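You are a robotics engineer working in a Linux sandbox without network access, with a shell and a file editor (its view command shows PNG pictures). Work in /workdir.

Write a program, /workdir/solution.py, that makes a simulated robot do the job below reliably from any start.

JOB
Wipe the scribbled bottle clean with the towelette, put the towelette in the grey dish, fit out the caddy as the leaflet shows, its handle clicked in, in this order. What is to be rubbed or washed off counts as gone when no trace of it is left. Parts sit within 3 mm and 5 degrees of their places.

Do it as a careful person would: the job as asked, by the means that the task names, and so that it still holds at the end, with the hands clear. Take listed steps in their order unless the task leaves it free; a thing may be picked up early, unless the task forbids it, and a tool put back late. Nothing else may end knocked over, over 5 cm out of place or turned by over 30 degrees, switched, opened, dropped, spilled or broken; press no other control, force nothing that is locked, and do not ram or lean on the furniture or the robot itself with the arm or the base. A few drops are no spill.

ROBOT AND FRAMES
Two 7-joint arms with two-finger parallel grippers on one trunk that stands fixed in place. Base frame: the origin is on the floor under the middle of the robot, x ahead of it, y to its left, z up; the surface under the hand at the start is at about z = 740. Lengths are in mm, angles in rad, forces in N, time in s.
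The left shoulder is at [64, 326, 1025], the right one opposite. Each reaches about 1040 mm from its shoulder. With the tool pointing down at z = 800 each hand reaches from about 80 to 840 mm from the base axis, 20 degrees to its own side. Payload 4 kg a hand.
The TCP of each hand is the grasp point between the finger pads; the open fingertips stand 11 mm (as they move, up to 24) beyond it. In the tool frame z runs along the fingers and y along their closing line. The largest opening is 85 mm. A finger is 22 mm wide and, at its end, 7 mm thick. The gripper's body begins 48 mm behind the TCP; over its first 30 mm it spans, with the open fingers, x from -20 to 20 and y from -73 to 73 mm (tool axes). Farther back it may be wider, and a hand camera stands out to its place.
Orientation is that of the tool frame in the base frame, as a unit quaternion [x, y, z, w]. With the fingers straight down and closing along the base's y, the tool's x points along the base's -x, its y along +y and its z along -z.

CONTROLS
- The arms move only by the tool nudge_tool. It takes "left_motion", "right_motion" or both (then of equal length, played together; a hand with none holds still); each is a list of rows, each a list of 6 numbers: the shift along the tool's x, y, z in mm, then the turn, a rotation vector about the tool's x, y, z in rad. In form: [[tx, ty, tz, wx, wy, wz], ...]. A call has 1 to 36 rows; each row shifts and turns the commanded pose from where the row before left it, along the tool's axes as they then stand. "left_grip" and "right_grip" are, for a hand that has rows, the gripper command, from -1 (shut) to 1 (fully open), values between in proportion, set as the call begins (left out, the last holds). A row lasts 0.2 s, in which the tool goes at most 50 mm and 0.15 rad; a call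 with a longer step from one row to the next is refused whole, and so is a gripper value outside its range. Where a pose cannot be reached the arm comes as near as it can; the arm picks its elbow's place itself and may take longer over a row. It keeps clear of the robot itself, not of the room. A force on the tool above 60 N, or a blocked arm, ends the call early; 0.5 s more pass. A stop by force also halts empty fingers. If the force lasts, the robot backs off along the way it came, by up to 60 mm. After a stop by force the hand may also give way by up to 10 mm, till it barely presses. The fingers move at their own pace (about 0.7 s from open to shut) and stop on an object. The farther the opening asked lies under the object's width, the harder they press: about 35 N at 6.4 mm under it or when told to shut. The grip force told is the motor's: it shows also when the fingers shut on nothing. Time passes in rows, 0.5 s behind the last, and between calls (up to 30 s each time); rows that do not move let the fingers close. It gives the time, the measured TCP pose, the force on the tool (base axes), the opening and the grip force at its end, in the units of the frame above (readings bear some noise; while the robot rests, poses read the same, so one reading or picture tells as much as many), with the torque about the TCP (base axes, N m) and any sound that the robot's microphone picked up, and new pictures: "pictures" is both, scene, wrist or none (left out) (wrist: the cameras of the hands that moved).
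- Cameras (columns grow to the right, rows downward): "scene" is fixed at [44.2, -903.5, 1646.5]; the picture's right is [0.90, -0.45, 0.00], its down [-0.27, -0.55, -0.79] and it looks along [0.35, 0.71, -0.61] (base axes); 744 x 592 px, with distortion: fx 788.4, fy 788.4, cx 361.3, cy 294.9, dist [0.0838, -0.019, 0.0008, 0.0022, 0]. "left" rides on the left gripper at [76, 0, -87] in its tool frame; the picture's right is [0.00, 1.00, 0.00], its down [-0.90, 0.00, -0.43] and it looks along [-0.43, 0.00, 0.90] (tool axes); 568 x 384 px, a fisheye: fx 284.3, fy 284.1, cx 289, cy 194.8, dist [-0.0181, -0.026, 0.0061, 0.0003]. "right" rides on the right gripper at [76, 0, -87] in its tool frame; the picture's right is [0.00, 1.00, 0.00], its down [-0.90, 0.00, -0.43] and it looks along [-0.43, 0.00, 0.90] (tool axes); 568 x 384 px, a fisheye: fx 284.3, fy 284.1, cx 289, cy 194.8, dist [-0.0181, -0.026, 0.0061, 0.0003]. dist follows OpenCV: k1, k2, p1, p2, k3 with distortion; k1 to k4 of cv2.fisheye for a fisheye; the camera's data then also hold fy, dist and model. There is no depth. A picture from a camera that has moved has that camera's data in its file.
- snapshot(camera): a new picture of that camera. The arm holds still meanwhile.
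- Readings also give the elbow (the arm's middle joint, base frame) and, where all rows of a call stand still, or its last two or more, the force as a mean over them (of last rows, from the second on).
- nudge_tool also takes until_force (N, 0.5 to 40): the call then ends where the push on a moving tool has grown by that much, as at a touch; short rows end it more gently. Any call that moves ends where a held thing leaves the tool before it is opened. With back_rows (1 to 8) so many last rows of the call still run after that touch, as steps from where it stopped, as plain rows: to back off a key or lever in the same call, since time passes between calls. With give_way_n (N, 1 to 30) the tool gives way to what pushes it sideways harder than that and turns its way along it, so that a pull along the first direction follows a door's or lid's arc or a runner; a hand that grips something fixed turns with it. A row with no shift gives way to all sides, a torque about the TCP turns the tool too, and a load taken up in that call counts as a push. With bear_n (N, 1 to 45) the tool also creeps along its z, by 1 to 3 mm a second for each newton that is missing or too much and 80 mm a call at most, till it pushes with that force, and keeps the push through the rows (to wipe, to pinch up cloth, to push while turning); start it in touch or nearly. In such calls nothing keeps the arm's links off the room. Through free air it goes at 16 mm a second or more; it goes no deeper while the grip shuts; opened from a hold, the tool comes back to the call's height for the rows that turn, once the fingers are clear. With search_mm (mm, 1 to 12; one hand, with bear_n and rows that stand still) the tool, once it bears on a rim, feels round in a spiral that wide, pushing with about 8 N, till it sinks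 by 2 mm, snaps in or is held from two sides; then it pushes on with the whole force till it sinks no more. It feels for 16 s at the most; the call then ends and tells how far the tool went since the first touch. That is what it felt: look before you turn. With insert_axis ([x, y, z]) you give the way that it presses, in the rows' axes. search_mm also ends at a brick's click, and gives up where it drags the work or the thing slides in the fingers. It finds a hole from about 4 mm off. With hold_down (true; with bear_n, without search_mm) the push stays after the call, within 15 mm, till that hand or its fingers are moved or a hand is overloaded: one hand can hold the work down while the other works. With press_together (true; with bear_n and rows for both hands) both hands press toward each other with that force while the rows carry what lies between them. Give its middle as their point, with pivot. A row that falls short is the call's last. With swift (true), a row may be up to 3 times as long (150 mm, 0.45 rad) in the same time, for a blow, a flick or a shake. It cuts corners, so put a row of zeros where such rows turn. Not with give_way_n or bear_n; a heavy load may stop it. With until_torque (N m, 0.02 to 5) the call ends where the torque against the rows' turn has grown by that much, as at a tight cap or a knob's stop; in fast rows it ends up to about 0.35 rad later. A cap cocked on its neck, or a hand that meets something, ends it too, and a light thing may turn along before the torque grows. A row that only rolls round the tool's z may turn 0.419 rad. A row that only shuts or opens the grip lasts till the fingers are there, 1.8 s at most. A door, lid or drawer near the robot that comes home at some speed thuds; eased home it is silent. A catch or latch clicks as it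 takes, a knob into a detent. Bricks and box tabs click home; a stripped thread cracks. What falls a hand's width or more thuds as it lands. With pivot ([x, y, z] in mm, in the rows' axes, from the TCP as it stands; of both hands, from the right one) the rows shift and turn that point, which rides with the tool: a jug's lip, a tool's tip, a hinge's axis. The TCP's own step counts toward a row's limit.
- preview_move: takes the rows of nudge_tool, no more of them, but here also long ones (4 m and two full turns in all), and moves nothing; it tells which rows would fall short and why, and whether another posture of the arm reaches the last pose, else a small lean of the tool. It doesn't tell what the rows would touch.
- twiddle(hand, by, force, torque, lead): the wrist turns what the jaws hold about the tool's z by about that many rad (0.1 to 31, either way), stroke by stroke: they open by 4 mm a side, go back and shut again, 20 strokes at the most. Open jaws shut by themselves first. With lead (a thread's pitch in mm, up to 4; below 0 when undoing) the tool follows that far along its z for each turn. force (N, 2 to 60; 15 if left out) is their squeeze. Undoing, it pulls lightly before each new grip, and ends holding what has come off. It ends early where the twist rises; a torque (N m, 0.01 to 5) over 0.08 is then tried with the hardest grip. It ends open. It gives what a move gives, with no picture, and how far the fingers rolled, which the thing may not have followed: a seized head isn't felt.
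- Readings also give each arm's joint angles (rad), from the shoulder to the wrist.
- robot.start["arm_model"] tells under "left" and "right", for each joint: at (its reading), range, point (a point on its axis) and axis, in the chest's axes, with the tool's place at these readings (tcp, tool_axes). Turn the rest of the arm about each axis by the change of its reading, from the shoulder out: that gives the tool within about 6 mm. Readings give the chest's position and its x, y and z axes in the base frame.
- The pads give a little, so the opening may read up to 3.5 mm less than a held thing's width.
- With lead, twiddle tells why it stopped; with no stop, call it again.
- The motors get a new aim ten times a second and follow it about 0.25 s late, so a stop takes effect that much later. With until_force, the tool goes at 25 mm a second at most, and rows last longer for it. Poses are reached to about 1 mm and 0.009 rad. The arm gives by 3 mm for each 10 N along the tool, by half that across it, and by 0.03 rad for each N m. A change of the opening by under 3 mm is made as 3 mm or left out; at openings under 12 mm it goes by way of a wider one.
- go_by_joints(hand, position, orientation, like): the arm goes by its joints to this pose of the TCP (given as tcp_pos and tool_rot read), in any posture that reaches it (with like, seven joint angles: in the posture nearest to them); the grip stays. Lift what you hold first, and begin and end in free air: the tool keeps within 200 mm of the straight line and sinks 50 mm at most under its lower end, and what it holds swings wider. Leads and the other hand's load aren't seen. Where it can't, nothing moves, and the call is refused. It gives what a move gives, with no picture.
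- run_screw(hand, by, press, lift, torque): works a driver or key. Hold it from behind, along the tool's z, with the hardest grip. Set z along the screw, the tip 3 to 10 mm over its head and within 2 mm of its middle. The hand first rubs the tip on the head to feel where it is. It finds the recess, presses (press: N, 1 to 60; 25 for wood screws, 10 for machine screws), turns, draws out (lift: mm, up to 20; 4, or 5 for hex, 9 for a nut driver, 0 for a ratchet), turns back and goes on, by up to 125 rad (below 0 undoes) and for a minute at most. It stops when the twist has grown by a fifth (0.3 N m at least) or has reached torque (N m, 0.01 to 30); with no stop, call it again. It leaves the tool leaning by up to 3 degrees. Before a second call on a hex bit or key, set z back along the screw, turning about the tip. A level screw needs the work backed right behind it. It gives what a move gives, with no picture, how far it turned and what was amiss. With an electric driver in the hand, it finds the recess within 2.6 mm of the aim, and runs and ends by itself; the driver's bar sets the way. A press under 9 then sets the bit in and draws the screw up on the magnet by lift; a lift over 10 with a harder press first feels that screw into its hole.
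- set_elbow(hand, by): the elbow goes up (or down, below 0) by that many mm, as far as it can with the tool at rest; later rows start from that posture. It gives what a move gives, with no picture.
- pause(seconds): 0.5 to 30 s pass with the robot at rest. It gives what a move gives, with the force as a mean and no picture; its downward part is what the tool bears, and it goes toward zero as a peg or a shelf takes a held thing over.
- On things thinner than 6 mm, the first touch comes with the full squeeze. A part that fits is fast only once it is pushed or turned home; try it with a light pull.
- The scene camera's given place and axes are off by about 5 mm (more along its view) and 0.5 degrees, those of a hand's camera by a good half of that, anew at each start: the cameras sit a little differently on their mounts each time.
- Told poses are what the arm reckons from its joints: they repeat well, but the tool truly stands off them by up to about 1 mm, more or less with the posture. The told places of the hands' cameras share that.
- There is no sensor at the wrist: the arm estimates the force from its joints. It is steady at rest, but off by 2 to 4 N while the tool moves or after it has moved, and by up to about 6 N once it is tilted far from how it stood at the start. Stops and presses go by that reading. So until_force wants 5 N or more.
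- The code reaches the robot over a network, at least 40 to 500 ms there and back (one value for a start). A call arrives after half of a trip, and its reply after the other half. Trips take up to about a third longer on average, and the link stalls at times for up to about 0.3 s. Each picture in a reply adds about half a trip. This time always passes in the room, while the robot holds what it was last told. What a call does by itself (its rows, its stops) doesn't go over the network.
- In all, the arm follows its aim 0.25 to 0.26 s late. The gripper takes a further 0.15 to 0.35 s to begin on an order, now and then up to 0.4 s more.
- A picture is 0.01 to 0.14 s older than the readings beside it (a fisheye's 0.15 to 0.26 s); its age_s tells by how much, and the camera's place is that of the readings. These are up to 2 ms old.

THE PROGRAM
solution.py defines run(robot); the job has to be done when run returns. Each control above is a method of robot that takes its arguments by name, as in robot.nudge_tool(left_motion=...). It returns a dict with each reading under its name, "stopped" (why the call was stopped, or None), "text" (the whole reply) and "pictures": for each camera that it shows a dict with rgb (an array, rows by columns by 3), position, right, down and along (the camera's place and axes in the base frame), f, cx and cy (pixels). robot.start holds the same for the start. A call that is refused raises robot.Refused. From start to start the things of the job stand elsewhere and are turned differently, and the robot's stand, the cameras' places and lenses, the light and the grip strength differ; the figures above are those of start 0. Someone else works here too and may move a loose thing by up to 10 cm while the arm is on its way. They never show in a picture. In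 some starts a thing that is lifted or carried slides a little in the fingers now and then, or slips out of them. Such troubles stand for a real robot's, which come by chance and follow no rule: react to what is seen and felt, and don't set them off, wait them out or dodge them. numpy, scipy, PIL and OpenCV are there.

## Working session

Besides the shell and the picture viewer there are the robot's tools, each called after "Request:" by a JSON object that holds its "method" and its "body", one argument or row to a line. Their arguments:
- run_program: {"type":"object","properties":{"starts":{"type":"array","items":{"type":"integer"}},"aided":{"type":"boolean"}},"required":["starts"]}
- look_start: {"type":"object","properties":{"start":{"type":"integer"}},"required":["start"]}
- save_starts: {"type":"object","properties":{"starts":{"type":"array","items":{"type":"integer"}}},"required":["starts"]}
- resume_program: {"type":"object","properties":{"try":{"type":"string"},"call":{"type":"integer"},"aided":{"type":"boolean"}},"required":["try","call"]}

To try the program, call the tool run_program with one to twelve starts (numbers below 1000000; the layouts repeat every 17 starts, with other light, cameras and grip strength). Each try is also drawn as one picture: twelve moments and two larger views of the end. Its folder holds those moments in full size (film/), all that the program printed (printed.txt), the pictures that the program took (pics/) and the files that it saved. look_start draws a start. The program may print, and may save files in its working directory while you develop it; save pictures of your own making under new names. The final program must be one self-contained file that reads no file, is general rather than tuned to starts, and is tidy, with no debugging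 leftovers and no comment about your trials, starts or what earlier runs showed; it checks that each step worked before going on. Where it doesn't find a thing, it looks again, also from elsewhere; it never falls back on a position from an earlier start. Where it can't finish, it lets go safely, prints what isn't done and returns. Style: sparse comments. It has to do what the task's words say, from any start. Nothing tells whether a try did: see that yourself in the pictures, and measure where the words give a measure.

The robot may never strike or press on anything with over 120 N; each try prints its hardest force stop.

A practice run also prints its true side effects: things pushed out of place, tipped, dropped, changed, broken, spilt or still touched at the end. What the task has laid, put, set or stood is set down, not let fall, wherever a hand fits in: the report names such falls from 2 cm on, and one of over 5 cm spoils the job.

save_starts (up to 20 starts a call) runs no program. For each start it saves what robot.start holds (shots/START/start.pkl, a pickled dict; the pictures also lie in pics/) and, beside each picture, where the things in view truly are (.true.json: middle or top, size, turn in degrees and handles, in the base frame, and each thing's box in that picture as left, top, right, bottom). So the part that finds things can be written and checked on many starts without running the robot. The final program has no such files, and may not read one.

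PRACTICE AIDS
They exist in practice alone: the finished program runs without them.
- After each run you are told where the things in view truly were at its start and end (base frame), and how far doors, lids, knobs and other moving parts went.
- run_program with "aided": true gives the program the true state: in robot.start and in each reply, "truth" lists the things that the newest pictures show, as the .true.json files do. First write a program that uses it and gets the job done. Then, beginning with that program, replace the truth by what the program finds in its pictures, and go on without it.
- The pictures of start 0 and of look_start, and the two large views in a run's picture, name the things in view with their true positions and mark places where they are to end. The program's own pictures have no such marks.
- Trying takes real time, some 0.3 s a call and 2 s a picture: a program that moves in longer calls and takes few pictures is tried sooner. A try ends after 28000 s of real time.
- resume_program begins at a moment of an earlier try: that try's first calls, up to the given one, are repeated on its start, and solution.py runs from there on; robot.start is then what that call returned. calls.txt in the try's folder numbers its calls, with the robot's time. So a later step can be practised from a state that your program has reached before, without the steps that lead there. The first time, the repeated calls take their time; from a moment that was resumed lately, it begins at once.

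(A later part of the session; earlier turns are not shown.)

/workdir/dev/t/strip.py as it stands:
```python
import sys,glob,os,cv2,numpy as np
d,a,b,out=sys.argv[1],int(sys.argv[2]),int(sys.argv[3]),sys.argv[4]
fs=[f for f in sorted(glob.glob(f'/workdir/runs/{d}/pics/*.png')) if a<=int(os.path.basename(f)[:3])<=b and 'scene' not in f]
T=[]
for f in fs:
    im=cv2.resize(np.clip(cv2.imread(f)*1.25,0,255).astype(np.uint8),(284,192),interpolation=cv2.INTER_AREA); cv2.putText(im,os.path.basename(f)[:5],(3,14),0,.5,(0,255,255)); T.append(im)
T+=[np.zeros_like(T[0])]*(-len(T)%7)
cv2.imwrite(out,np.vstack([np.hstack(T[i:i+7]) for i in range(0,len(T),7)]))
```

View /tmp/s167.png

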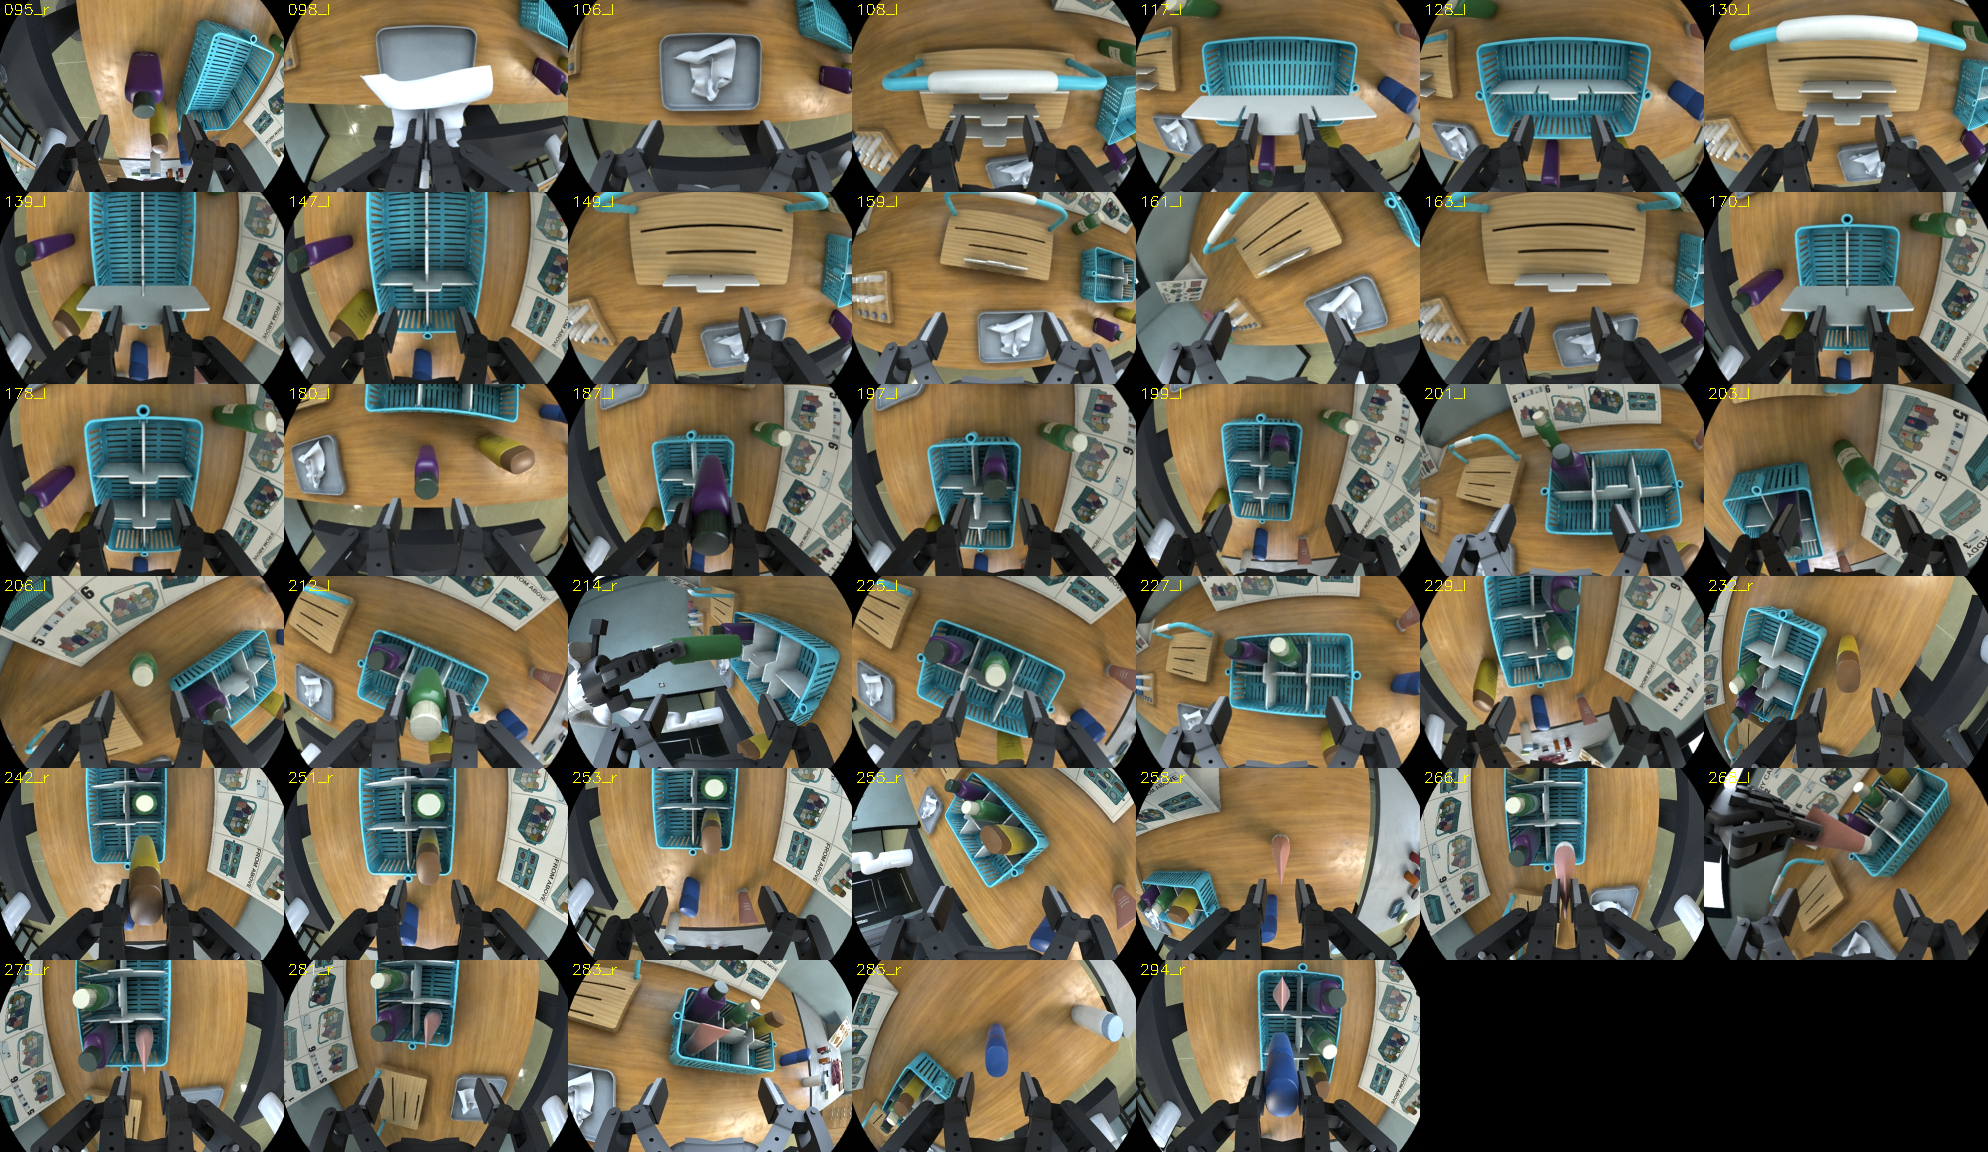

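View /tmp/s165.png

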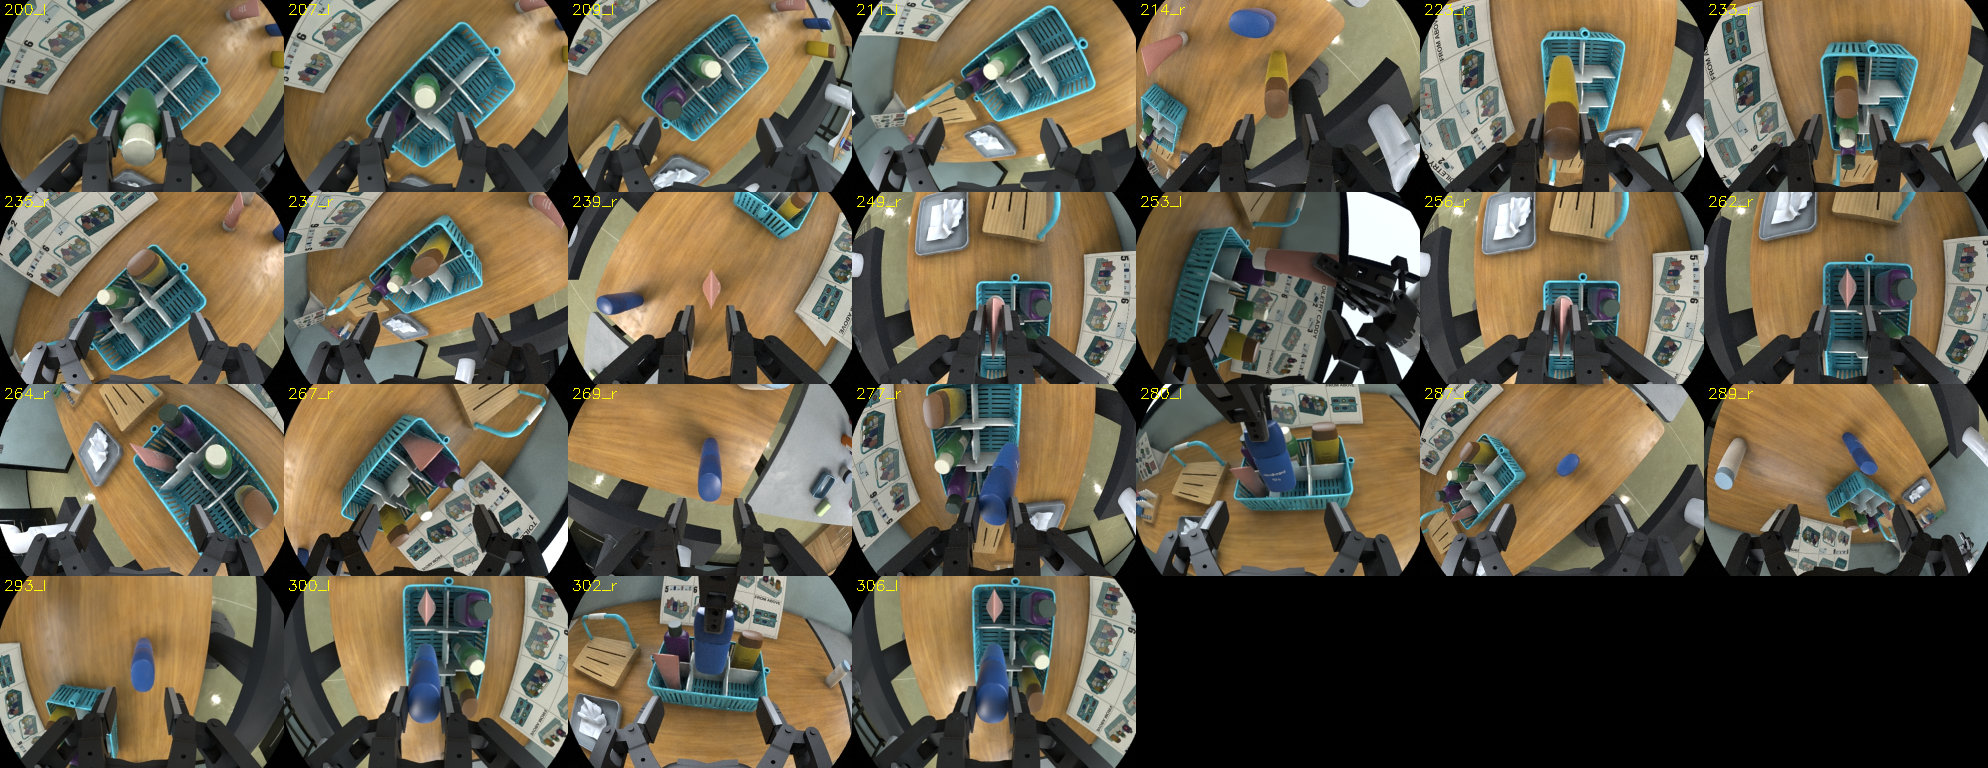

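Request:
{"method": "run_program", "body": {
  "starts": [174,175,176,177,178,179,180,181,182,183,184,185]
}}

```text
start 174: the program ran to its end; ended at 688 s after 302 calls; force stops 0; side effects: none; picture: runs/026_start174/film.png
truly, at the start (base frame, mm): towelette middle [503.0, 69.0, 745.0], its own corners [[444.0, 142.0, 740.0], [437.0, 13.0, 741.0], [561.0, 1.0, 742.0], [569.0, 137.0, 740.0]], 92% lying open; scribbled bottle middle [581.0, -408.0, 806.0], turned 141.0 degrees; grey dish top [513.0, 340.0, 743.0], turned -90.0 degrees; toiletry caddy middle [587.0, -141.0, 775.0], turned -173.0 degrees; long divider middle [770.0, 391.0, 783.0], turned -73.0 degrees; short divider middle [693.0, 368.0, 783.0], turned -73.0 degrees; short divider middle [732.0, 379.0, 783.0], turned -73.0 degrees; bath foam bottle middle [470.0, -327.0, 803.0], turned -7.0 degrees; hair oil bottle middle [691.0, 48.0, 804.0], turned -99.0 degrees; talc shaker middle [759.0, 142.0, 797.0], turned -92.0 degrees; hand cream tube middle [833.0, 73.0, 800.0], turned -38.0 degrees; deodorant stick middle [546.0, -281.0, 796.0], turned 14.0 degrees; carrying handle middle [808.0, 403.0, 815.0], turned -73.0 degrees; grey dish middle [513.0, 340.0, 751.0], turned -90.0 degrees; divider stand middle [751.0, 385.0, 752.0], turned -73.0 degrees
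truly, at the end (base frame, mm): towelette middle [528.0, 342.0, 752.0], its own corners [[508.0, 289.0, 773.0], [544.0, 304.0, 751.0], [549.0, 404.0, 744.0], [467.0, 377.0, 748.0]], 50% lying open; scribbled bottle middle [668.0, -168.0, 810.0], turned -173.0 degrees; grey dish top [513.0, 340.0, 743.0], turned -90.0 degrees; toiletry caddy middle [588.0, -143.0, 775.0], turned -173.0 degrees; long divider middle [588.0, -143.0, 782.0], turned -173.0 degrees; short divider middle [626.0, -138.0, 782.0], turned -83.0 degrees; short divider middle [550.0, -147.0, 782.0], turned -83.0 degrees; bath foam bottle middle [517.0, -187.0, 807.0], turned 6.0 degrees; hair oil bottle middle [593.0, -177.0, 808.0], turned -174.0 degrees; talc shaker middle [508.0, -117.0, 801.0], turned 108.0 degrees; hand cream tube middle [659.0, -98.0, 804.0], turned 6.0 degrees; deodorant stick middle [586.0, -108.0, 800.0], turned 7.0 degrees; carrying handle middle [588.0, -143.0, 862.0], turned -173.0 degrees; grey dish middle [513.0, 340.0, 751.0], turned -90.0 degrees; soap saucer middle [546.0, -680.0, 751.0], turned -86.0 degrees; corner cap middle [560.0, 732.0, 764.0], turned 90.0 degrees
The job is done.

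start 175: the program ran to its end; ended at 789 s after 325 calls; force stops 0; side effects: none; picture: runs/026_start175/film.png
truly, at the start (base frame, mm): towelette middle [403.0, 119.0, 745.0], its own corners [[344.0, 192.0, 740.0], [337.0, 63.0, 741.0], [461.0, 51.0, 742.0], [469.0, 187.0, 740.0]], 92% lying open; scribbled bottle middle [391.0, -4.0, 806.0], turned -172.0 degrees; grey dish top [413.0, 390.0, 743.0], turned -90.0 degrees; toiletry caddy middle [553.0, 110.0, 775.0], turned -88.0 degrees; long divider middle [675.0, 417.0, 783.0], turned -106.0 degrees; short divider middle [598.0, 439.0, 783.0], turned -106.0 degrees; short divider middle [636.0, 428.0, 783.0], turned -106.0 degrees; bath foam bottle middle [491.0, -353.0, 803.0], turned -165.0 degrees; hair oil bottle middle [595.0, -88.0, 804.0], turned -102.0 degrees; talc shaker middle [697.0, -87.0, 797.0], turned 7.0 degrees; hand cream tube middle [607.0, -268.0, 800.0], turned -154.0 degrees; deodorant stick middle [418.0, -182.0, 796.0], turned -137.0 degrees; carrying handle middle [713.0, 406.0, 815.0], turned -106.0 degrees; grey dish middle [413.0, 390.0, 751.0], turned -90.0 degrees; divider stand middle [656.0, 422.0, 752.0], turned -106.0 degrees
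truly, at the end (base frame, mm): towelette middle [410.0, 385.0, 752.0], its own corners [[455.0, 395.0, 757.0], [401.0, 429.0, 745.0], [384.0, 327.0, 745.0], [463.0, 336.0, 758.0]], 49% lying open; scribbled bottle middle [584.0, 189.0, 810.0], turned -87.0 degrees; grey dish top [413.0, 390.0, 743.0], turned -90.0 degrees; toiletry caddy middle [553.0, 111.0, 775.0], turned -88.0 degrees; long divider middle [553.0, 111.0, 782.0], turned -88.0 degrees; short divider middle [551.0, 149.0, 782.0], turned 2.0 degrees; short divider middle [554.0, 73.0, 782.0], turned 2.0 degrees; bath foam bottle middle [591.0, 36.0, 807.0], turned -88.0 degrees; hair oil bottle middle [588.0, 112.0, 808.0], turned -85.0 degrees; talc shaker middle [519.0, 34.0, 801.0], turned 113.0 degrees; hand cream tube middle [516.0, 185.0, 804.0], turned 93.0 degrees; deodorant stick middle [518.0, 109.0, 800.0], turned 92.0 degrees; carrying handle middle [553.0, 111.0, 862.0], turned -88.0 degrees; grey dish middle [413.0, 390.0, 751.0], turned -90.0 degrees; soap saucer middle [446.0, -630.0, 751.0], turned -86.0 degrees; orange miniature middle [587.0, -620.0, 779.0], turned -90.0 degrees
The job is done.

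start 176: the program ran to its end; ended at 806 s after 329 calls; force stops 0; side effects: none; picture: runs/026_start176/film.png
truly, at the start (base frame, mm): towelette middle [353.0, 69.0, 745.0], its own corners [[294.0, 142.0, 740.0], [287.0, 13.0, 741.0], [411.0, 1.0, 742.0], [419.0, 137.0, 740.0]], 92% lying open; scribbled bottle middle [388.0, -182.0, 806.0], turned -6.0 degrees; grey dish top [363.0, 340.0, 743.0], turned -90.0 degrees; toiletry caddy middle [575.0, 53.0, 775.0], turned -98.0 degrees; long divider middle [592.0, 359.0, 783.0], turned -82.0 degrees; short divider middle [512.0, 348.0, 783.0], turned -82.0 degrees; short divider middle [552.0, 354.0, 783.0], turned -82.0 degrees; bath foam bottle middle [425.0, -380.0, 803.0], turned -44.0 degrees; hair oil bottle middle [614.0, -195.0, 804.0], turned -40.0 degrees; talc shaker middle [329.0, -74.0, 797.0], turned -144.0 degrees; hand cream tube middle [590.0, -321.0, 800.0], turned 75.0 degrees; deodorant stick middle [466.0, -208.0, 796.0], turned 58.0 degrees; carrying handle middle [631.0, 365.0, 815.0], turned -82.0 degrees; divider stand middle [572.0, 357.0, 752.0], turned -82.0 degrees; grey dish middle [363.0, 340.0, 751.0], turned -90.0 degrees; leaflet middle [821.0, 14.0, 873.0], turned -92.0 degrees
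truly, at the end (base frame, mm): towelette middle [369.0, 348.0, 753.0], its own corners [[420.0, 297.0, 761.0], [425.0, 361.0, 749.0], [332.0, 368.0, 746.0], [323.0, 331.0, 756.0]], 42% lying open; scribbled bottle middle [622.0, 123.0, 810.0], turned -99.0 degrees; grey dish top [363.0, 340.0, 743.0], turned -90.0 degrees; toiletry caddy middle [578.0, 52.0, 775.0], turned -97.0 degrees; long divider middle [578.0, 53.0, 782.0], turned -97.0 degrees; short divider middle [583.0, 90.0, 782.0], turned -7.0 degrees; short divider middle [573.0, 15.0, 782.0], turned -8.0 degrees; bath foam bottle middle [604.0, -28.0, 807.0], turned -96.0 degrees; hair oil bottle middle [614.0, 47.0, 808.0], turned -97.0 degrees; talc shaker middle [534.0, -18.0, 801.0], turned 91.0 degrees; hand cream tube middle [554.0, 133.0, 804.0], turned 82.0 degrees; deodorant stick middle [543.0, 57.0, 800.0], turned -97.0 degrees; carrying handle middle [578.0, 52.0, 862.0], turned -97.0 degrees; grey dish middle [363.0, 340.0, 751.0], turned -90.0 degrees; divider stand middle [572.0, 356.0, 752.0], turned -82.0 degrees; orange miniature middle [537.0, -670.0, 779.0], turned -90.0 degrees
The job is done.

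start 177: the program ran to its end; ended at 928 s after 374 calls; force stops 0; side effects: none; picture: runs/026_start177/film.png
truly, at the start (base frame, mm): towelette middle [353.0, 169.0, 745.0], its own corners [[294.0, 242.0, 740.0], [287.0, 113.0, 741.0], [411.0, 101.0, 742.0], [419.0, 237.0, 740.0]], 92% lying open; scribbled bottle middle [380.0, -57.0, 806.0], turned -171.0 degrees; grey dish top [363.0, 440.0, 743.0], turned -90.0 degrees; toiletry caddy middle [513.0, 102.0, 775.0], turned -96.0 degrees; long divider middle [622.0, 458.0, 783.0], turned -94.0 degrees; short divider middle [542.0, 464.0, 783.0], turned -94.0 degrees; short divider middle [582.0, 461.0, 783.0], turned -94.0 degrees; bath foam bottle middle [343.0, -139.0, 803.0], turned -28.0 degrees; hair oil bottle middle [531.0, -80.0, 804.0], turned -8.0 degrees; talc shaker middle [651.0, -64.0, 797.0], turned 149.0 degrees; hand cream tube middle [462.0, -80.0, 800.0], turned 7.0 degrees; deodorant stick middle [308.0, -227.0, 796.0], turned 91.0 degrees; carrying handle middle [662.0, 455.0, 815.0], turned -94.0 degrees; grey dish middle [363.0, 440.0, 751.0], turned -90.0 degrees; divider stand middle [602.0, 460.0, 752.0], turned -94.0 degrees
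truly, at the end (base frame, mm): towelette middle [371.0, 426.0, 751.0], its own corners [[331.0, 477.0, 773.0], [346.0, 419.0, 744.0], [424.0, 364.0, 754.0], [414.0, 493.0, 745.0]], 56% lying open; scribbled bottle middle [560.0, 172.0, 810.0], turned -98.0 degrees; grey dish top [363.0, 440.0, 743.0], turned -90.0 degrees; toiletry caddy middle [515.0, 101.0, 775.0], turned -97.0 degrees; long divider middle [515.0, 101.0, 782.0], turned -97.0 degrees; short divider middle [520.0, 138.0, 782.0], turned -7.0 degrees; short divider middle [511.0, 63.0, 782.0], turned -7.0 degrees; bath foam bottle middle [541.0, 22.0, 807.0], turned 83.0 degrees; hair oil bottle middle [551.0, 97.0, 808.0], turned -96.0 degrees; talc shaker middle [472.0, 29.0, 801.0], turned -116.0 degrees; hand cream tube middle [490.0, 183.0, 804.0], turned -94.0 degrees; deodorant stick middle [481.0, 105.0, 800.0], turned 84.0 degrees; carrying handle middle [515.0, 101.0, 862.0], turned -97.0 degrees; orange miniature middle [537.0, -570.0, 779.0], turned -90.0 degrees; grey dish middle [363.0, 440.0, 751.0], turned -90.0 degrees; soap saucer middle [396.0, -580.0, 751.0], turned -86.0 degrees
Trying again: the left hand was stopped: out of reach
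The job is done.

start 178: the program ran to its end; ended at 786 s after 386 calls; force stops 0; side effects: none; picture: runs/026_start178/film.png
truly, at the start (base frame, mm): towelette middle [503.0, 169.0, 745.0], its own corners [[444.0, 242.0, 740.0], [437.0, 113.0, 741.0], [561.0, 101.0, 742.0], [569.0, 237.0, 740.0]], 92% lying open; scribbled bottle middle [549.0, -171.0, 806.0], turned -163.0 degrees; grey dish top [513.0, 440.0, 743.0], turned -90.0 degrees; toiletry caddy middle [669.0, 156.0, 775.0], turned -84.0 degrees; long divider middle [766.0, 461.0, 783.0], turned -92.0 degrees; short divider middle [686.0, 465.0, 783.0], turned -92.0 degrees; short divider middle [726.0, 463.0, 783.0], turned -92.0 degrees; bath foam bottle middle [579.0, -97.0, 803.0], turned -13.0 degrees; hair oil bottle middle [518.0, -305.0, 804.0], turned 166.0 degrees; talc shaker middle [766.0, -33.0, 797.0], turned -46.0 degrees; hand cream tube middle [678.0, -74.0, 800.0], turned 153.0 degrees; deodorant stick middle [696.0, -253.0, 796.0], turned 71.0 degrees; carrying handle middle [806.0, 460.0, 815.0], turned -92.0 degrees; grey dish middle [513.0, 440.0, 751.0], turned -90.0 degrees; divider stand middle [746.0, 462.0, 752.0], turned -92.0 degrees
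truly, at the end (base frame, mm): towelette middle [534.0, 441.0, 754.0], its own corners [[478.0, 497.0, 751.0], [492.0, 403.0, 748.0], [582.0, 439.0, 744.0], [581.0, 493.0, 754.0]], 54% lying open; scribbled bottle middle [701.0, 236.0, 810.0], turned -86.0 degrees; grey dish top [513.0, 440.0, 743.0], turned -90.0 degrees; toiletry caddy middle [672.0, 157.0, 775.0], turned -85.0 degrees; long divider middle [672.0, 156.0, 782.0], turned -85.0 degrees; short divider middle [669.0, 195.0, 782.0], turned 5.0 degrees; short divider middle [676.0, 119.0, 782.0], turned 5.0 degrees; bath foam bottle middle [715.0, 85.0, 807.0], turned -84.0 degrees; hair oil bottle middle [708.0, 160.0, 808.0], turned -85.0 degrees; talc shaker middle [643.0, 78.0, 801.0], turned 25.0 degrees; hand cream tube middle [631.0, 229.0, 804.0], turned 94.0 degrees; deodorant stick middle [638.0, 153.0, 800.0], turned 95.0 degrees; carrying handle middle [672.0, 157.0, 862.0], turned -85.0 degrees; grey dish middle [513.0, 440.0, 751.0], turned -90.0 degrees; soap saucer middle [546.0, -580.0, 751.0], turned -86.0 degrees; guest soap middle [478.0, -665.0, 753.0], turned -98.0 degrees
Trying again: the left hand was stopped: stopped in row 3 (left hand): the held thing left the tool; the commanded pose is now the measured one
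Trying again: the bath foam is not where it was
The job is done.

start 179: the program ran to its end; ended at 717 s after 327 calls; force stops 0; side effects: none; picture: runs/026_start179/film.png
truly, at the start (base frame, mm): towelette middle [453.0, 69.0, 745.0], its own corners [[394.0, 142.0, 740.0], [387.0, 13.0, 741.0], [511.0, 1.0, 742.0], [519.0, 137.0, 740.0]], 92% lying open; scribbled bottle middle [675.0, -309.0, 806.0], turned 179.0 degrees; grey dish top [463.0, 340.0, 743.0], turned -90.0 degrees; toiletry caddy middle [636.0, 29.0, 775.0], turned 93.0 degrees; long divider middle [698.0, 377.0, 783.0], turned -68.0 degrees; short divider middle [624.0, 346.0, 783.0], turned -68.0 degrees; short divider middle [661.0, 361.0, 783.0], turned -68.0 degrees; bath foam bottle middle [425.0, -196.0, 803.0], turned 23.0 degrees; hair oil bottle middle [482.0, -271.0, 804.0], turned -177.0 degrees; talc shaker middle [615.0, -181.0, 797.0], turned 154.0 degrees; hand cream tube middle [752.0, -361.0, 800.0], turned -172.0 degrees; deodorant stick middle [504.0, -82.0, 796.0], turned 26.0 degrees; carrying handle middle [735.0, 392.0, 815.0], turned -68.0 degrees; grey dish middle [463.0, 340.0, 751.0], turned -90.0 degrees
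truly, at the end (base frame, mm): towelette middle [468.0, 343.0, 753.0], its own corners [[523.0, 394.0, 750.0], [439.0, 389.0, 746.0], [477.0, 300.0, 753.0], [496.0, 315.0, 744.0]], 45% lying open; scribbled bottle middle [667.0, 107.0, 810.0], turned -86.0 degrees; grey dish top [463.0, 340.0, 743.0], turned -90.0 degrees; toiletry caddy middle [637.0, 27.0, 775.0], turned 93.0 degrees; long divider middle [637.0, 27.0, 782.0], turned -87.0 degrees; short divider middle [635.0, 65.0, 782.0], turned 3.0 degrees; short divider middle [640.0, -11.0, 782.0], turned 3.0 degrees; bath foam bottle middle [676.0, -47.0, 807.0], turned -86.0 degrees; hair oil bottle middle [672.0, 28.0, 808.0], turned -87.0 degrees; talc shaker middle [607.0, -51.0, 801.0], turned -70.0 degrees; hand cream tube middle [597.0, 100.0, 804.0], turned -86.0 degrees; deodorant stick middle [601.0, 23.0, 800.0], turned -88.0 degrees; carrying handle middle [637.0, 27.0, 862.0], turned -87.0 degrees; grey dish middle [463.0, 340.0, 751.0], turned -90.0 degrees; soap saucer middle [496.0, -680.0, 751.0], turned -86.0 degrees; rack post middle [568.0, 732.0, 795.0], turned 90.0 degrees
Trying again: no free way for the right hand
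The job is done.

start 180: the program ran to its end; ended at 296 s after 100 calls; force stops 0; side effects: none; picture: runs/026_start180/film.png
truly, at the start (base frame, mm): towelette middle [503.0, 19.0, 745.0], its own corners [[444.0, 92.0, 740.0], [437.0, -37.0, 741.0], [561.0, -49.0, 742.0], [569.0, 87.0, 740.0]], 92% lying open; scribbled bottle middle [511.0, -325.0, 806.0], turned -63.0 degrees; grey dish top [513.0, 290.0, 743.0], turned -90.0 degrees; toiletry caddy middle [666.0, -8.0, 775.0], turned -87.0 degrees; long divider middle [724.0, 336.0, 783.0], turned -95.0 degrees; short divider middle [645.0, 343.0, 783.0], turned -95.0 degrees; short divider middle [685.0, 339.0, 783.0], turned -95.0 degrees; bath foam bottle middle [811.0, -458.0, 803.0], turned 61.0 degrees; hair oil bottle middle [450.0, -198.0, 804.0], turned -71.0 degrees; talc shaker middle [817.0, -53.0, 797.0], turned -98.0 degrees; hand cream tube middle [782.0, -350.0, 800.0], turned 73.0 degrees; deodorant stick middle [823.0, -255.0, 796.0], turned -136.0 degrees; carrying handle middle [764.0, 332.0, 815.0], turned -95.0 degrees; grey dish middle [513.0, 290.0, 751.0], turned -90.0 degrees
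truly, at the end (base frame, mm): towelette middle [497.0, -90.0, 751.0], its own corners [[448.0, -43.0, 747.0], [441.0, -132.0, 741.0], [536.0, -52.0, 743.0], [528.0, -50.0, 756.0]], 40% lying open; scribbled bottle middle [531.0, -256.0, 756.0], turned -179.0 degrees; grey dish top [513.0, 290.0, 743.0], turned -90.0 degrees; toiletry caddy middle [666.0, -8.0, 775.0], turned -87.0 degrees; long divider middle [724.0, 336.0, 783.0], turned -95.0 degrees; short divider middle [645.0, 343.0, 783.0], turned -95.0 degrees; short divider middle [685.0, 339.0, 783.0], turned -95.0 degrees; bath foam bottle middle [811.0, -458.0, 803.0], turned 61.0 degrees; hair oil bottle middle [450.0, -198.0, 804.0], turned -71.0 degrees; talc shaker middle [817.0, -53.0, 797.0], turned -98.0 degrees; hand cream tube middle [782.0, -350.0, 800.0], turned 73.0 degrees; deodorant stick middle [823.0, -255.0, 796.0], turned -136.0 degrees; carrying handle middle [764.0, 332.0, 815.0], turned -95.0 degrees; grey dish middle [513.0, 290.0, 751.0], turned -90.0 degrees; soap saucer middle [546.0, -730.0, 751.0], turned -86.0 degrees; divider stand middle [704.0, 338.0, 752.0], turned -95.0 degrees
Trying again: the right hand was stopped: stopped in row 12 (right hand): the held thing left the tool; the commanded pose is now the measured one
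Trying again: something is in the way of the bottle
Trying again: something is in the way of the bottle
Trying again: something is in the way of the bottle
Trying again: something is in the way of the bottle
Trying again: something is in the way of the bottle
Trying again: something is in the way of the bottle
Trying again: something is in the way of the bottle
Trying again: something is in the way of the bottle
Trying again: something is in the way of the bottle
Not done: wiping the bottle; putting the bottle down; putting the towelette in the dish; fitting out the caddy (it did not work after many tries).
The hands are not clear yet: the right hand was stopped: stopped in row 5 (right hand): the held thing left the tool; the commanded pose is now the measured one

start 181: the program ran to its end; ended at 695 s after 325 calls; force stops 0; side effects: none; picture: runs/026_start181/film.png
truly, at the start (base frame, mm): towelette middle [453.0, 19.0, 745.0], its own corners [[394.0, 92.0, 740.0], [387.0, -37.0, 741.0], [511.0, -49.0, 742.0], [519.0, 87.0, 740.0]], 92% lying open; scribbled bottle middle [596.0, -279.0, 806.0], turned -50.0 degrees; grey dish top [463.0, 290.0, 743.0], turned -90.0 degrees; toiletry caddy middle [641.0, -90.0, 775.0], turned -96.0 degrees; long divider middle [675.0, 311.0, 783.0], turned -99.0 degrees; short divider middle [596.0, 324.0, 783.0], turned -99.0 degrees; short divider middle [635.0, 318.0, 783.0], turned -99.0 degrees; bath foam bottle middle [542.0, -381.0, 803.0], turned 122.0 degrees; hair oil bottle middle [776.0, -59.0, 804.0], turned -54.0 degrees; talc shaker middle [797.0, -314.0, 797.0], turned 23.0 degrees; hand cream tube middle [482.0, -235.0, 800.0], turned -21.0 degrees; deodorant stick middle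 [816.0, -433.0, 796.0], turned 143.0 degrees; carrying handle middle [714.0, 305.0, 815.0], turned -99.0 degrees; grey dish middle [463.0, 290.0, 751.0], turned -90.0 degrees; divider stand middle [655.0, 315.0, 752.0], turned -99.0 degrees
truly, at the end (base frame, mm): towelette middle [484.0, 294.0, 753.0], its own corners [[518.0, 358.0, 752.0], [457.0, 335.0, 744.0], [509.0, 287.0, 744.0], [521.0, 264.0, 766.0]], 38% lying open; scribbled bottle middle [688.0, -20.0, 810.0], turned -95.0 degrees; grey dish top [463.0, 290.0, 743.0], turned -90.0 degrees; toiletry caddy middle [644.0, -91.0, 775.0], turned -97.0 degrees; long divider middle [644.0, -91.0, 782.0], turned -97.0 degrees; short divider middle [648.0, -53.0, 782.0], turned -7.0 degrees; short divider middle [639.0, -129.0, 782.0], turned -7.0 degrees; bath foam bottle middle [670.0, -172.0, 807.0], turned 83.0 degrees; hair oil bottle middle [680.0, -95.0, 808.0], turned -96.0 degrees; talc shaker middle [599.0, -162.0, 801.0], turned -169.0 degrees; hand cream tube middle [616.0, -12.0, 804.0], turned 81.0 degrees; deodorant stick middle [609.0, -88.0, 800.0], turned -96.0 degrees; carrying handle middle [644.0, -91.0, 862.0], turned -97.0 degrees; grey dish middle [463.0, 290.0, 751.0], turned -90.0 degrees; divider stand middle [655.0, 315.0, 752.0], turned -99.0 degrees; soap saucer middle [496.0, -730.0, 751.0], turned -86.0 degrees
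The job is done.

start 182: the program ran to its end; ended at 795 s after 396 calls; force stops 0; side effects: none; picture: runs/026_start182/film.png
truly, at the start (base frame, mm): towelette middle [453.0, 119.0, 745.0], its own corners [[394.0, 192.0, 740.0], [387.0, 63.0, 741.0], [511.0, 51.0, 742.0], [519.0, 187.0, 740.0]], 92% lying open; scribbled bottle middle [451.0, -81.0, 806.0], turned 139.0 degrees; grey dish top [463.0, 390.0, 743.0], turned -90.0 degrees; toiletry caddy middle [619.0, 92.0, 775.0], turned 85.0 degrees; long divider middle [691.0, 441.0, 783.0], turned -103.0 degrees; short divider middle [613.0, 459.0, 783.0], turned -103.0 degrees; short divider middle [652.0, 450.0, 783.0], turned -103.0 degrees; bath foam bottle middle [402.0, -266.0, 803.0], turned -54.0 degrees; hair oil bottle middle [753.0, 78.0, 804.0], turned -80.0 degrees; talc shaker middle [622.0, -337.0, 797.0], turned 150.0 degrees; hand cream tube middle [607.0, -206.0, 800.0], turned 123.0 degrees; deodorant stick middle [477.0, -324.0, 796.0], turned 18.0 degrees; carrying handle middle [730.0, 432.0, 815.0], turned -103.0 degrees; grey dish middle [463.0, 390.0, 751.0], turned -90.0 degrees; divider stand middle [672.0, 445.0, 752.0], turned -103.0 degrees
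truly, at the end (base frame, mm): towelette middle [467.0, 391.0, 752.0], its own corners [[436.0, 363.0, 755.0], [466.0, 346.0, 745.0], [497.0, 427.0, 749.0], [425.0, 439.0, 754.0]], 42% lying open; scribbled bottle middle [664.0, 163.0, 810.0], turned -96.0 degrees; toiletry caddy middle [622.0, 90.0, 775.0], turned 85.0 degrees; long divider middle [622.0, 90.0, 782.0], turned -95.0 degrees; short divider middle [626.0, 128.0, 782.0], turned -5.0 degrees; short divider middle [619.0, 52.0, 782.0], turned -5.0 degrees; bath foam bottle middle [650.0, 11.0, 807.0], turned -95.0 degrees; hair oil bottle middle [656.0, 86.0, 808.0], turned -96.0 degrees; talc shaker middle [581.0, 18.0, 801.0], turned -48.0 degrees; hand cream tube middle [595.0, 170.0, 804.0], turned 86.0 degrees; deodorant stick middle [587.0, 93.0, 800.0], turned -96.0 degrees; carrying handle middle [622.0, 90.0, 862.0], turned -95.0 degrees; grey dish middle [463.0, 390.0, 751.0], turned -90.0 degrees; soap saucer middle [496.0, -630.0, 751.0], turned -86.0 degrees; orange miniature middle [637.0, -620.0, 779.0], turned -90.0 degrees; divider stand middle [672.0, 445.0, 752.0], turned -103.0 degrees
The job is done.

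start 183: the program ran to its end; ended at 725 s after 329 calls; force stops 0; side effects: none; picture: runs/026_start183/film.png
truly, at the start (base frame, mm): towelette middle [453.0, 169.0, 745.0], its own corners [[394.0, 242.0, 740.0], [387.0, 113.0, 741.0], [511.0, 101.0, 742.0], [519.0, 237.0, 740.0]], 92% lying open; scribbled bottle middle [658.0, -122.0, 806.0], turned -61.0 degrees; grey dish top [463.0, 440.0, 743.0], turned -90.0 degrees; toiletry caddy middle [625.0, 185.0, 775.0], turned -95.0 degrees; long divider middle [689.0, 496.0, 783.0], turned -78.0 degrees; short divider middle [611.0, 479.0, 783.0], turned -78.0 degrees; short divider middle [650.0, 488.0, 783.0], turned -78.0 degrees; bath foam bottle middle [572.0, -73.0, 803.0], turned -60.0 degrees; hair oil bottle middle [604.0, -251.0, 804.0], turned -140.0 degrees; talc shaker middle [680.0, -20.0, 797.0], turned 158.0 degrees; hand cream tube middle [497.0, -284.0, 800.0], turned -27.0 degrees; deodorant stick middle [459.0, -94.0, 796.0], turned 41.0 degrees; carrying handle middle [728.0, 505.0, 815.0], turned -78.0 degrees; corner cap middle [510.0, 832.0, 764.0], turned 90.0 degrees; rack post middle [568.0, 832.0, 795.0], turned 90.0 degrees; corner cap middle [510.0, 884.0, 764.0], turned 90.0 degrees
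truly, at the end (base frame, mm): towelette middle [449.0, 444.0, 755.0], its own corners [[458.0, 419.0, 775.0], [509.0, 458.0, 770.0], [407.0, 476.0, 744.0], [406.0, 428.0, 764.0]], 39% lying open; scribbled bottle middle [668.0, 257.0, 810.0], turned -95.0 degrees; grey dish top [463.0, 440.0, 743.0], turned -90.0 degrees; toiletry caddy middle [626.0, 184.0, 775.0], turned -95.0 degrees; long divider middle [626.0, 184.0, 782.0], turned -95.0 degrees; short divider middle [629.0, 222.0, 782.0], turned -5.0 degrees; short divider middle [623.0, 146.0, 782.0], turned -5.0 degrees; bath foam bottle middle [655.0, 107.0, 807.0], turned -95.0 degrees; hair oil bottle middle [661.0, 181.0, 808.0], turned -96.0 degrees; talc shaker middle [586.0, 111.0, 801.0], turned 104.0 degrees; hand cream tube middle [597.0, 263.0, 804.0], turned 86.0 degrees; deodorant stick middle [591.0, 187.0, 800.0], turned 85.0 degrees; carrying handle middle [626.0, 184.0, 862.0], turned -95.0 degrees; grey dish middle [463.0, 440.0, 751.0], turned -90.0 degrees; soap saucer middle [496.0, -580.0, 751.0], turned -86.0 degrees; orange miniature middle [637.0, -570.0, 779.0], turned -90.0 degrees
The job is done.

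start 184: the program ran to its end; ended at 1074 s after 428 calls; force stops 0; side effects: none; picture: runs/026_start184/film.png
truly, at the start (base frame, mm): towelette middle [403.0, 19.0, 745.0], its own corners [[344.0, 92.0, 740.0], [337.0, -37.0, 741.0], [461.0, -49.0, 742.0], [469.0, 87.0, 740.0]], 92% lying open; scribbled bottle middle [458.0, -294.0, 806.0], turned -157.0 degrees; grey dish top [413.0, 290.0, 743.0], turned -90.0 degrees; toiletry caddy middle [576.0, -30.0, 775.0], turned -92.0 degrees; long divider middle [677.0, 329.0, 783.0], turned -99.0 degrees; short divider middle [598.0, 342.0, 783.0], turned -99.0 degrees; short divider middle [637.0, 335.0, 783.0], turned -99.0 degrees; bath foam bottle middle [452.0, -122.0, 803.0], turned 114.0 degrees; hair oil bottle middle [721.0, 96.0, 804.0], turned -148.0 degrees; talc shaker middle [473.0, -443.0, 797.0], turned -45.0 degrees; hand cream tube middle [700.0, -321.0, 800.0], turned 176.0 degrees; deodorant stick middle [554.0, -284.0, 796.0], turned -43.0 degrees; carrying handle middle [716.0, 323.0, 815.0], turned -99.0 degrees; grey dish middle [413.0, 290.0, 751.0], turned -90.0 degrees
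truly, at the end (base frame, mm): towelette middle [417.0, 289.0, 753.0], its own corners [[374.0, 253.0, 777.0], [470.0, 238.0, 744.0], [446.0, 360.0, 748.0], [367.0, 338.0, 763.0]], 55% lying open; scribbled bottle middle [618.0, 45.0, 810.0], turned -93.0 degrees; grey dish top [413.0, 290.0, 743.0], turned -90.0 degrees; toiletry caddy middle [580.0, -30.0, 775.0], turned -93.0 degrees; long divider middle [580.0, -30.0, 782.0], turned -93.0 degrees; short divider middle [582.0, 8.0, 782.0], turned -3.0 degrees; short divider middle [578.0, -68.0, 782.0], turned -3.0 degrees; bath foam bottle middle [612.0, -110.0, 807.0], turned 88.0 degrees; hair oil bottle middle [614.0, -32.0, 808.0], turned -92.0 degrees; talc shaker middle [540.0, -104.0, 801.0], turned 9.0 degrees; hand cream tube middle [549.0, 46.0, 804.0], turned 88.0 degrees; deodorant stick middle [544.0, -29.0, 800.0], turned -93.0 degrees; carrying handle middle [580.0, -30.0, 862.0], turned -93.0 degrees; rack post middle [518.0, 682.0, 795.0], turned 90.0 degrees; grey dish middle [413.0, 290.0, 751.0], turned -90.0 degrees; corner cap middle [460.0, 682.0, 764.0], turned 90.0 degrees
Trying again: the right hand was stopped: stopped in row 18 (right hand): the held thing left the tool; the commanded pose is now the measured one
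Trying again: there is no way to move the bath foam
Trying again: the right hand was stopped: stopped in row 7 (right hand): the held thing left the tool; the commanded pose is now the measured one
The job is done.

start 185: the program ran to its end; ended at 774 s after 354 calls; force stops 0; side effects: none; picture: runs/026_start185/film.png
truly, at the start (base frame, mm): towelette middle [403.0, 119.0, 745.0], its own corners [[344.0, 192.0, 740.0], [337.0, 63.0, 741.0], [461.0, 51.0, 742.0], [469.0, 187.0, 740.0]], 92% lying open; scribbled bottle middle [585.0, -148.0, 806.0], turned 61.0 degrees; grey dish top [413.0, 390.0, 743.0], turned -90.0 degrees; toiletry caddy middle [570.0, 87.0, 775.0], turned -82.0 degrees; long divider middle [660.0, 416.0, 783.0], turned -107.0 degrees; short divider middle [584.0, 439.0, 783.0], turned -107.0 degrees; short divider middle [622.0, 427.0, 783.0], turned -107.0 degrees; bath foam bottle middle [487.0, -171.0, 803.0], turned 79.0 degrees; hair oil bottle middle [598.0, -238.0, 804.0], turned 65.0 degrees; talc shaker middle [396.0, -280.0, 797.0], turned -64.0 degrees; hand cream tube middle [365.0, -167.0, 800.0], turned 71.0 degrees; deodorant stick middle [413.0, -44.0, 796.0], turned 102.0 degrees; carrying handle middle [698.0, 404.0, 815.0], turned -107.0 degrees; grey dish middle [413.0, 390.0, 751.0], turned -90.0 degrees; corner cap middle [460.0, 782.0, 764.0], turned 90.0 degrees; rack post middle [518.0, 782.0, 795.0], turned 90.0 degrees
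truly, at the end (base frame, mm): towelette middle [415.0, 411.0, 755.0], its own corners [[381.0, 372.0, 765.0], [482.0, 375.0, 744.0], [415.0, 478.0, 748.0], [390.0, 434.0, 777.0]], 45% lying open; scribbled bottle middle [597.0, 168.0, 810.0], turned -82.0 degrees; grey dish top [413.0, 390.0, 743.0], turned -90.0 degrees; toiletry caddy middle [571.0, 88.0, 775.0], turned -82.0 degrees; long divider middle [571.0, 88.0, 782.0], turned -82.0 degrees; short divider middle [566.0, 126.0, 782.0], turned 8.0 degrees; short divider middle [576.0, 50.0, 782.0], turned 8.0 degrees; bath foam bottle middle [616.0, 17.0, 807.0], turned 98.0 degrees; hair oil bottle middle [606.0, 93.0, 808.0], turned -82.0 degrees; talc shaker middle [547.0, 6.0, 801.0], turned -114.0 degrees; hand cream tube middle [527.0, 159.0, 804.0], turned -83.0 degrees; deodorant stick middle [536.0, 83.0, 800.0], turned -82.0 degrees; carrying handle middle [571.0, 88.0, 862.0], turned -82.0 degrees; grey dish middle [413.0, 390.0, 751.0], turned -90.0 degrees; soap saucer middle [446.0, -630.0, 751.0], turned -86.0 degrees; orange miniature middle [587.0, -620.0, 779.0], turned -90.0 degrees
The job is done.
```

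```bash
cd /workdir; python3 dev/t/strip.py 026_start180 25 200 /tmp/s180.png; sed -n 40,100p runs/026_start180/calls.txt | tr '\n' ';' | sed 's/ s nudge_tool//g'; ls runs/026_start180/pics/*.png | xargs -n1 basename | tr '\n' ' '
```

```text
40 143.4;41 153.9;42 154.9;43 156.3;44 157.6;45 159.2;46 167.4;47 168.6;48 170.2;49 171.2;50 172.6;51 174.1;52 175.8;53 178.2 s set_elbow;54 183.4;55 184.4;56 185.8;57 187.4;58 189.0;59 194.4;60 195.4;61 196.8;62 198.4;63 200.0;64 208.0;65 209.0;66 210.6;67 212.0;68 213.6;69 219.6;70 220.6;71 222.1;72 223.5;73 225.1;74 230.6;75 231.6;76 233.3;77 234.6;78 236.2;79 242.5;80 243.5;81 244.9;82 246.3;83 247.9;84 255.6;85 256.6;86 258.1;87 259.7;88 261.4;89 263.3;90 264.9;91 266.5;92 274.8;93 279.1;94 280.7;95 283.2;96 284.8;97 286.8;98 289.0;99 292.8;100 295.4;000_left.png 000_right.png 000_scene.png 006_right.png 008_right.png 012_right.png 014_right.png 019_left.png 021_left.png 024_left.png 026_left.png 029_right.png 033_left.png 044_right.png 058_right.png 064_right.png 066_right.png 073_right.png 079_right.png 085_right.png 091_right.png 097_right.png 103_right.png 109_right.png 
```

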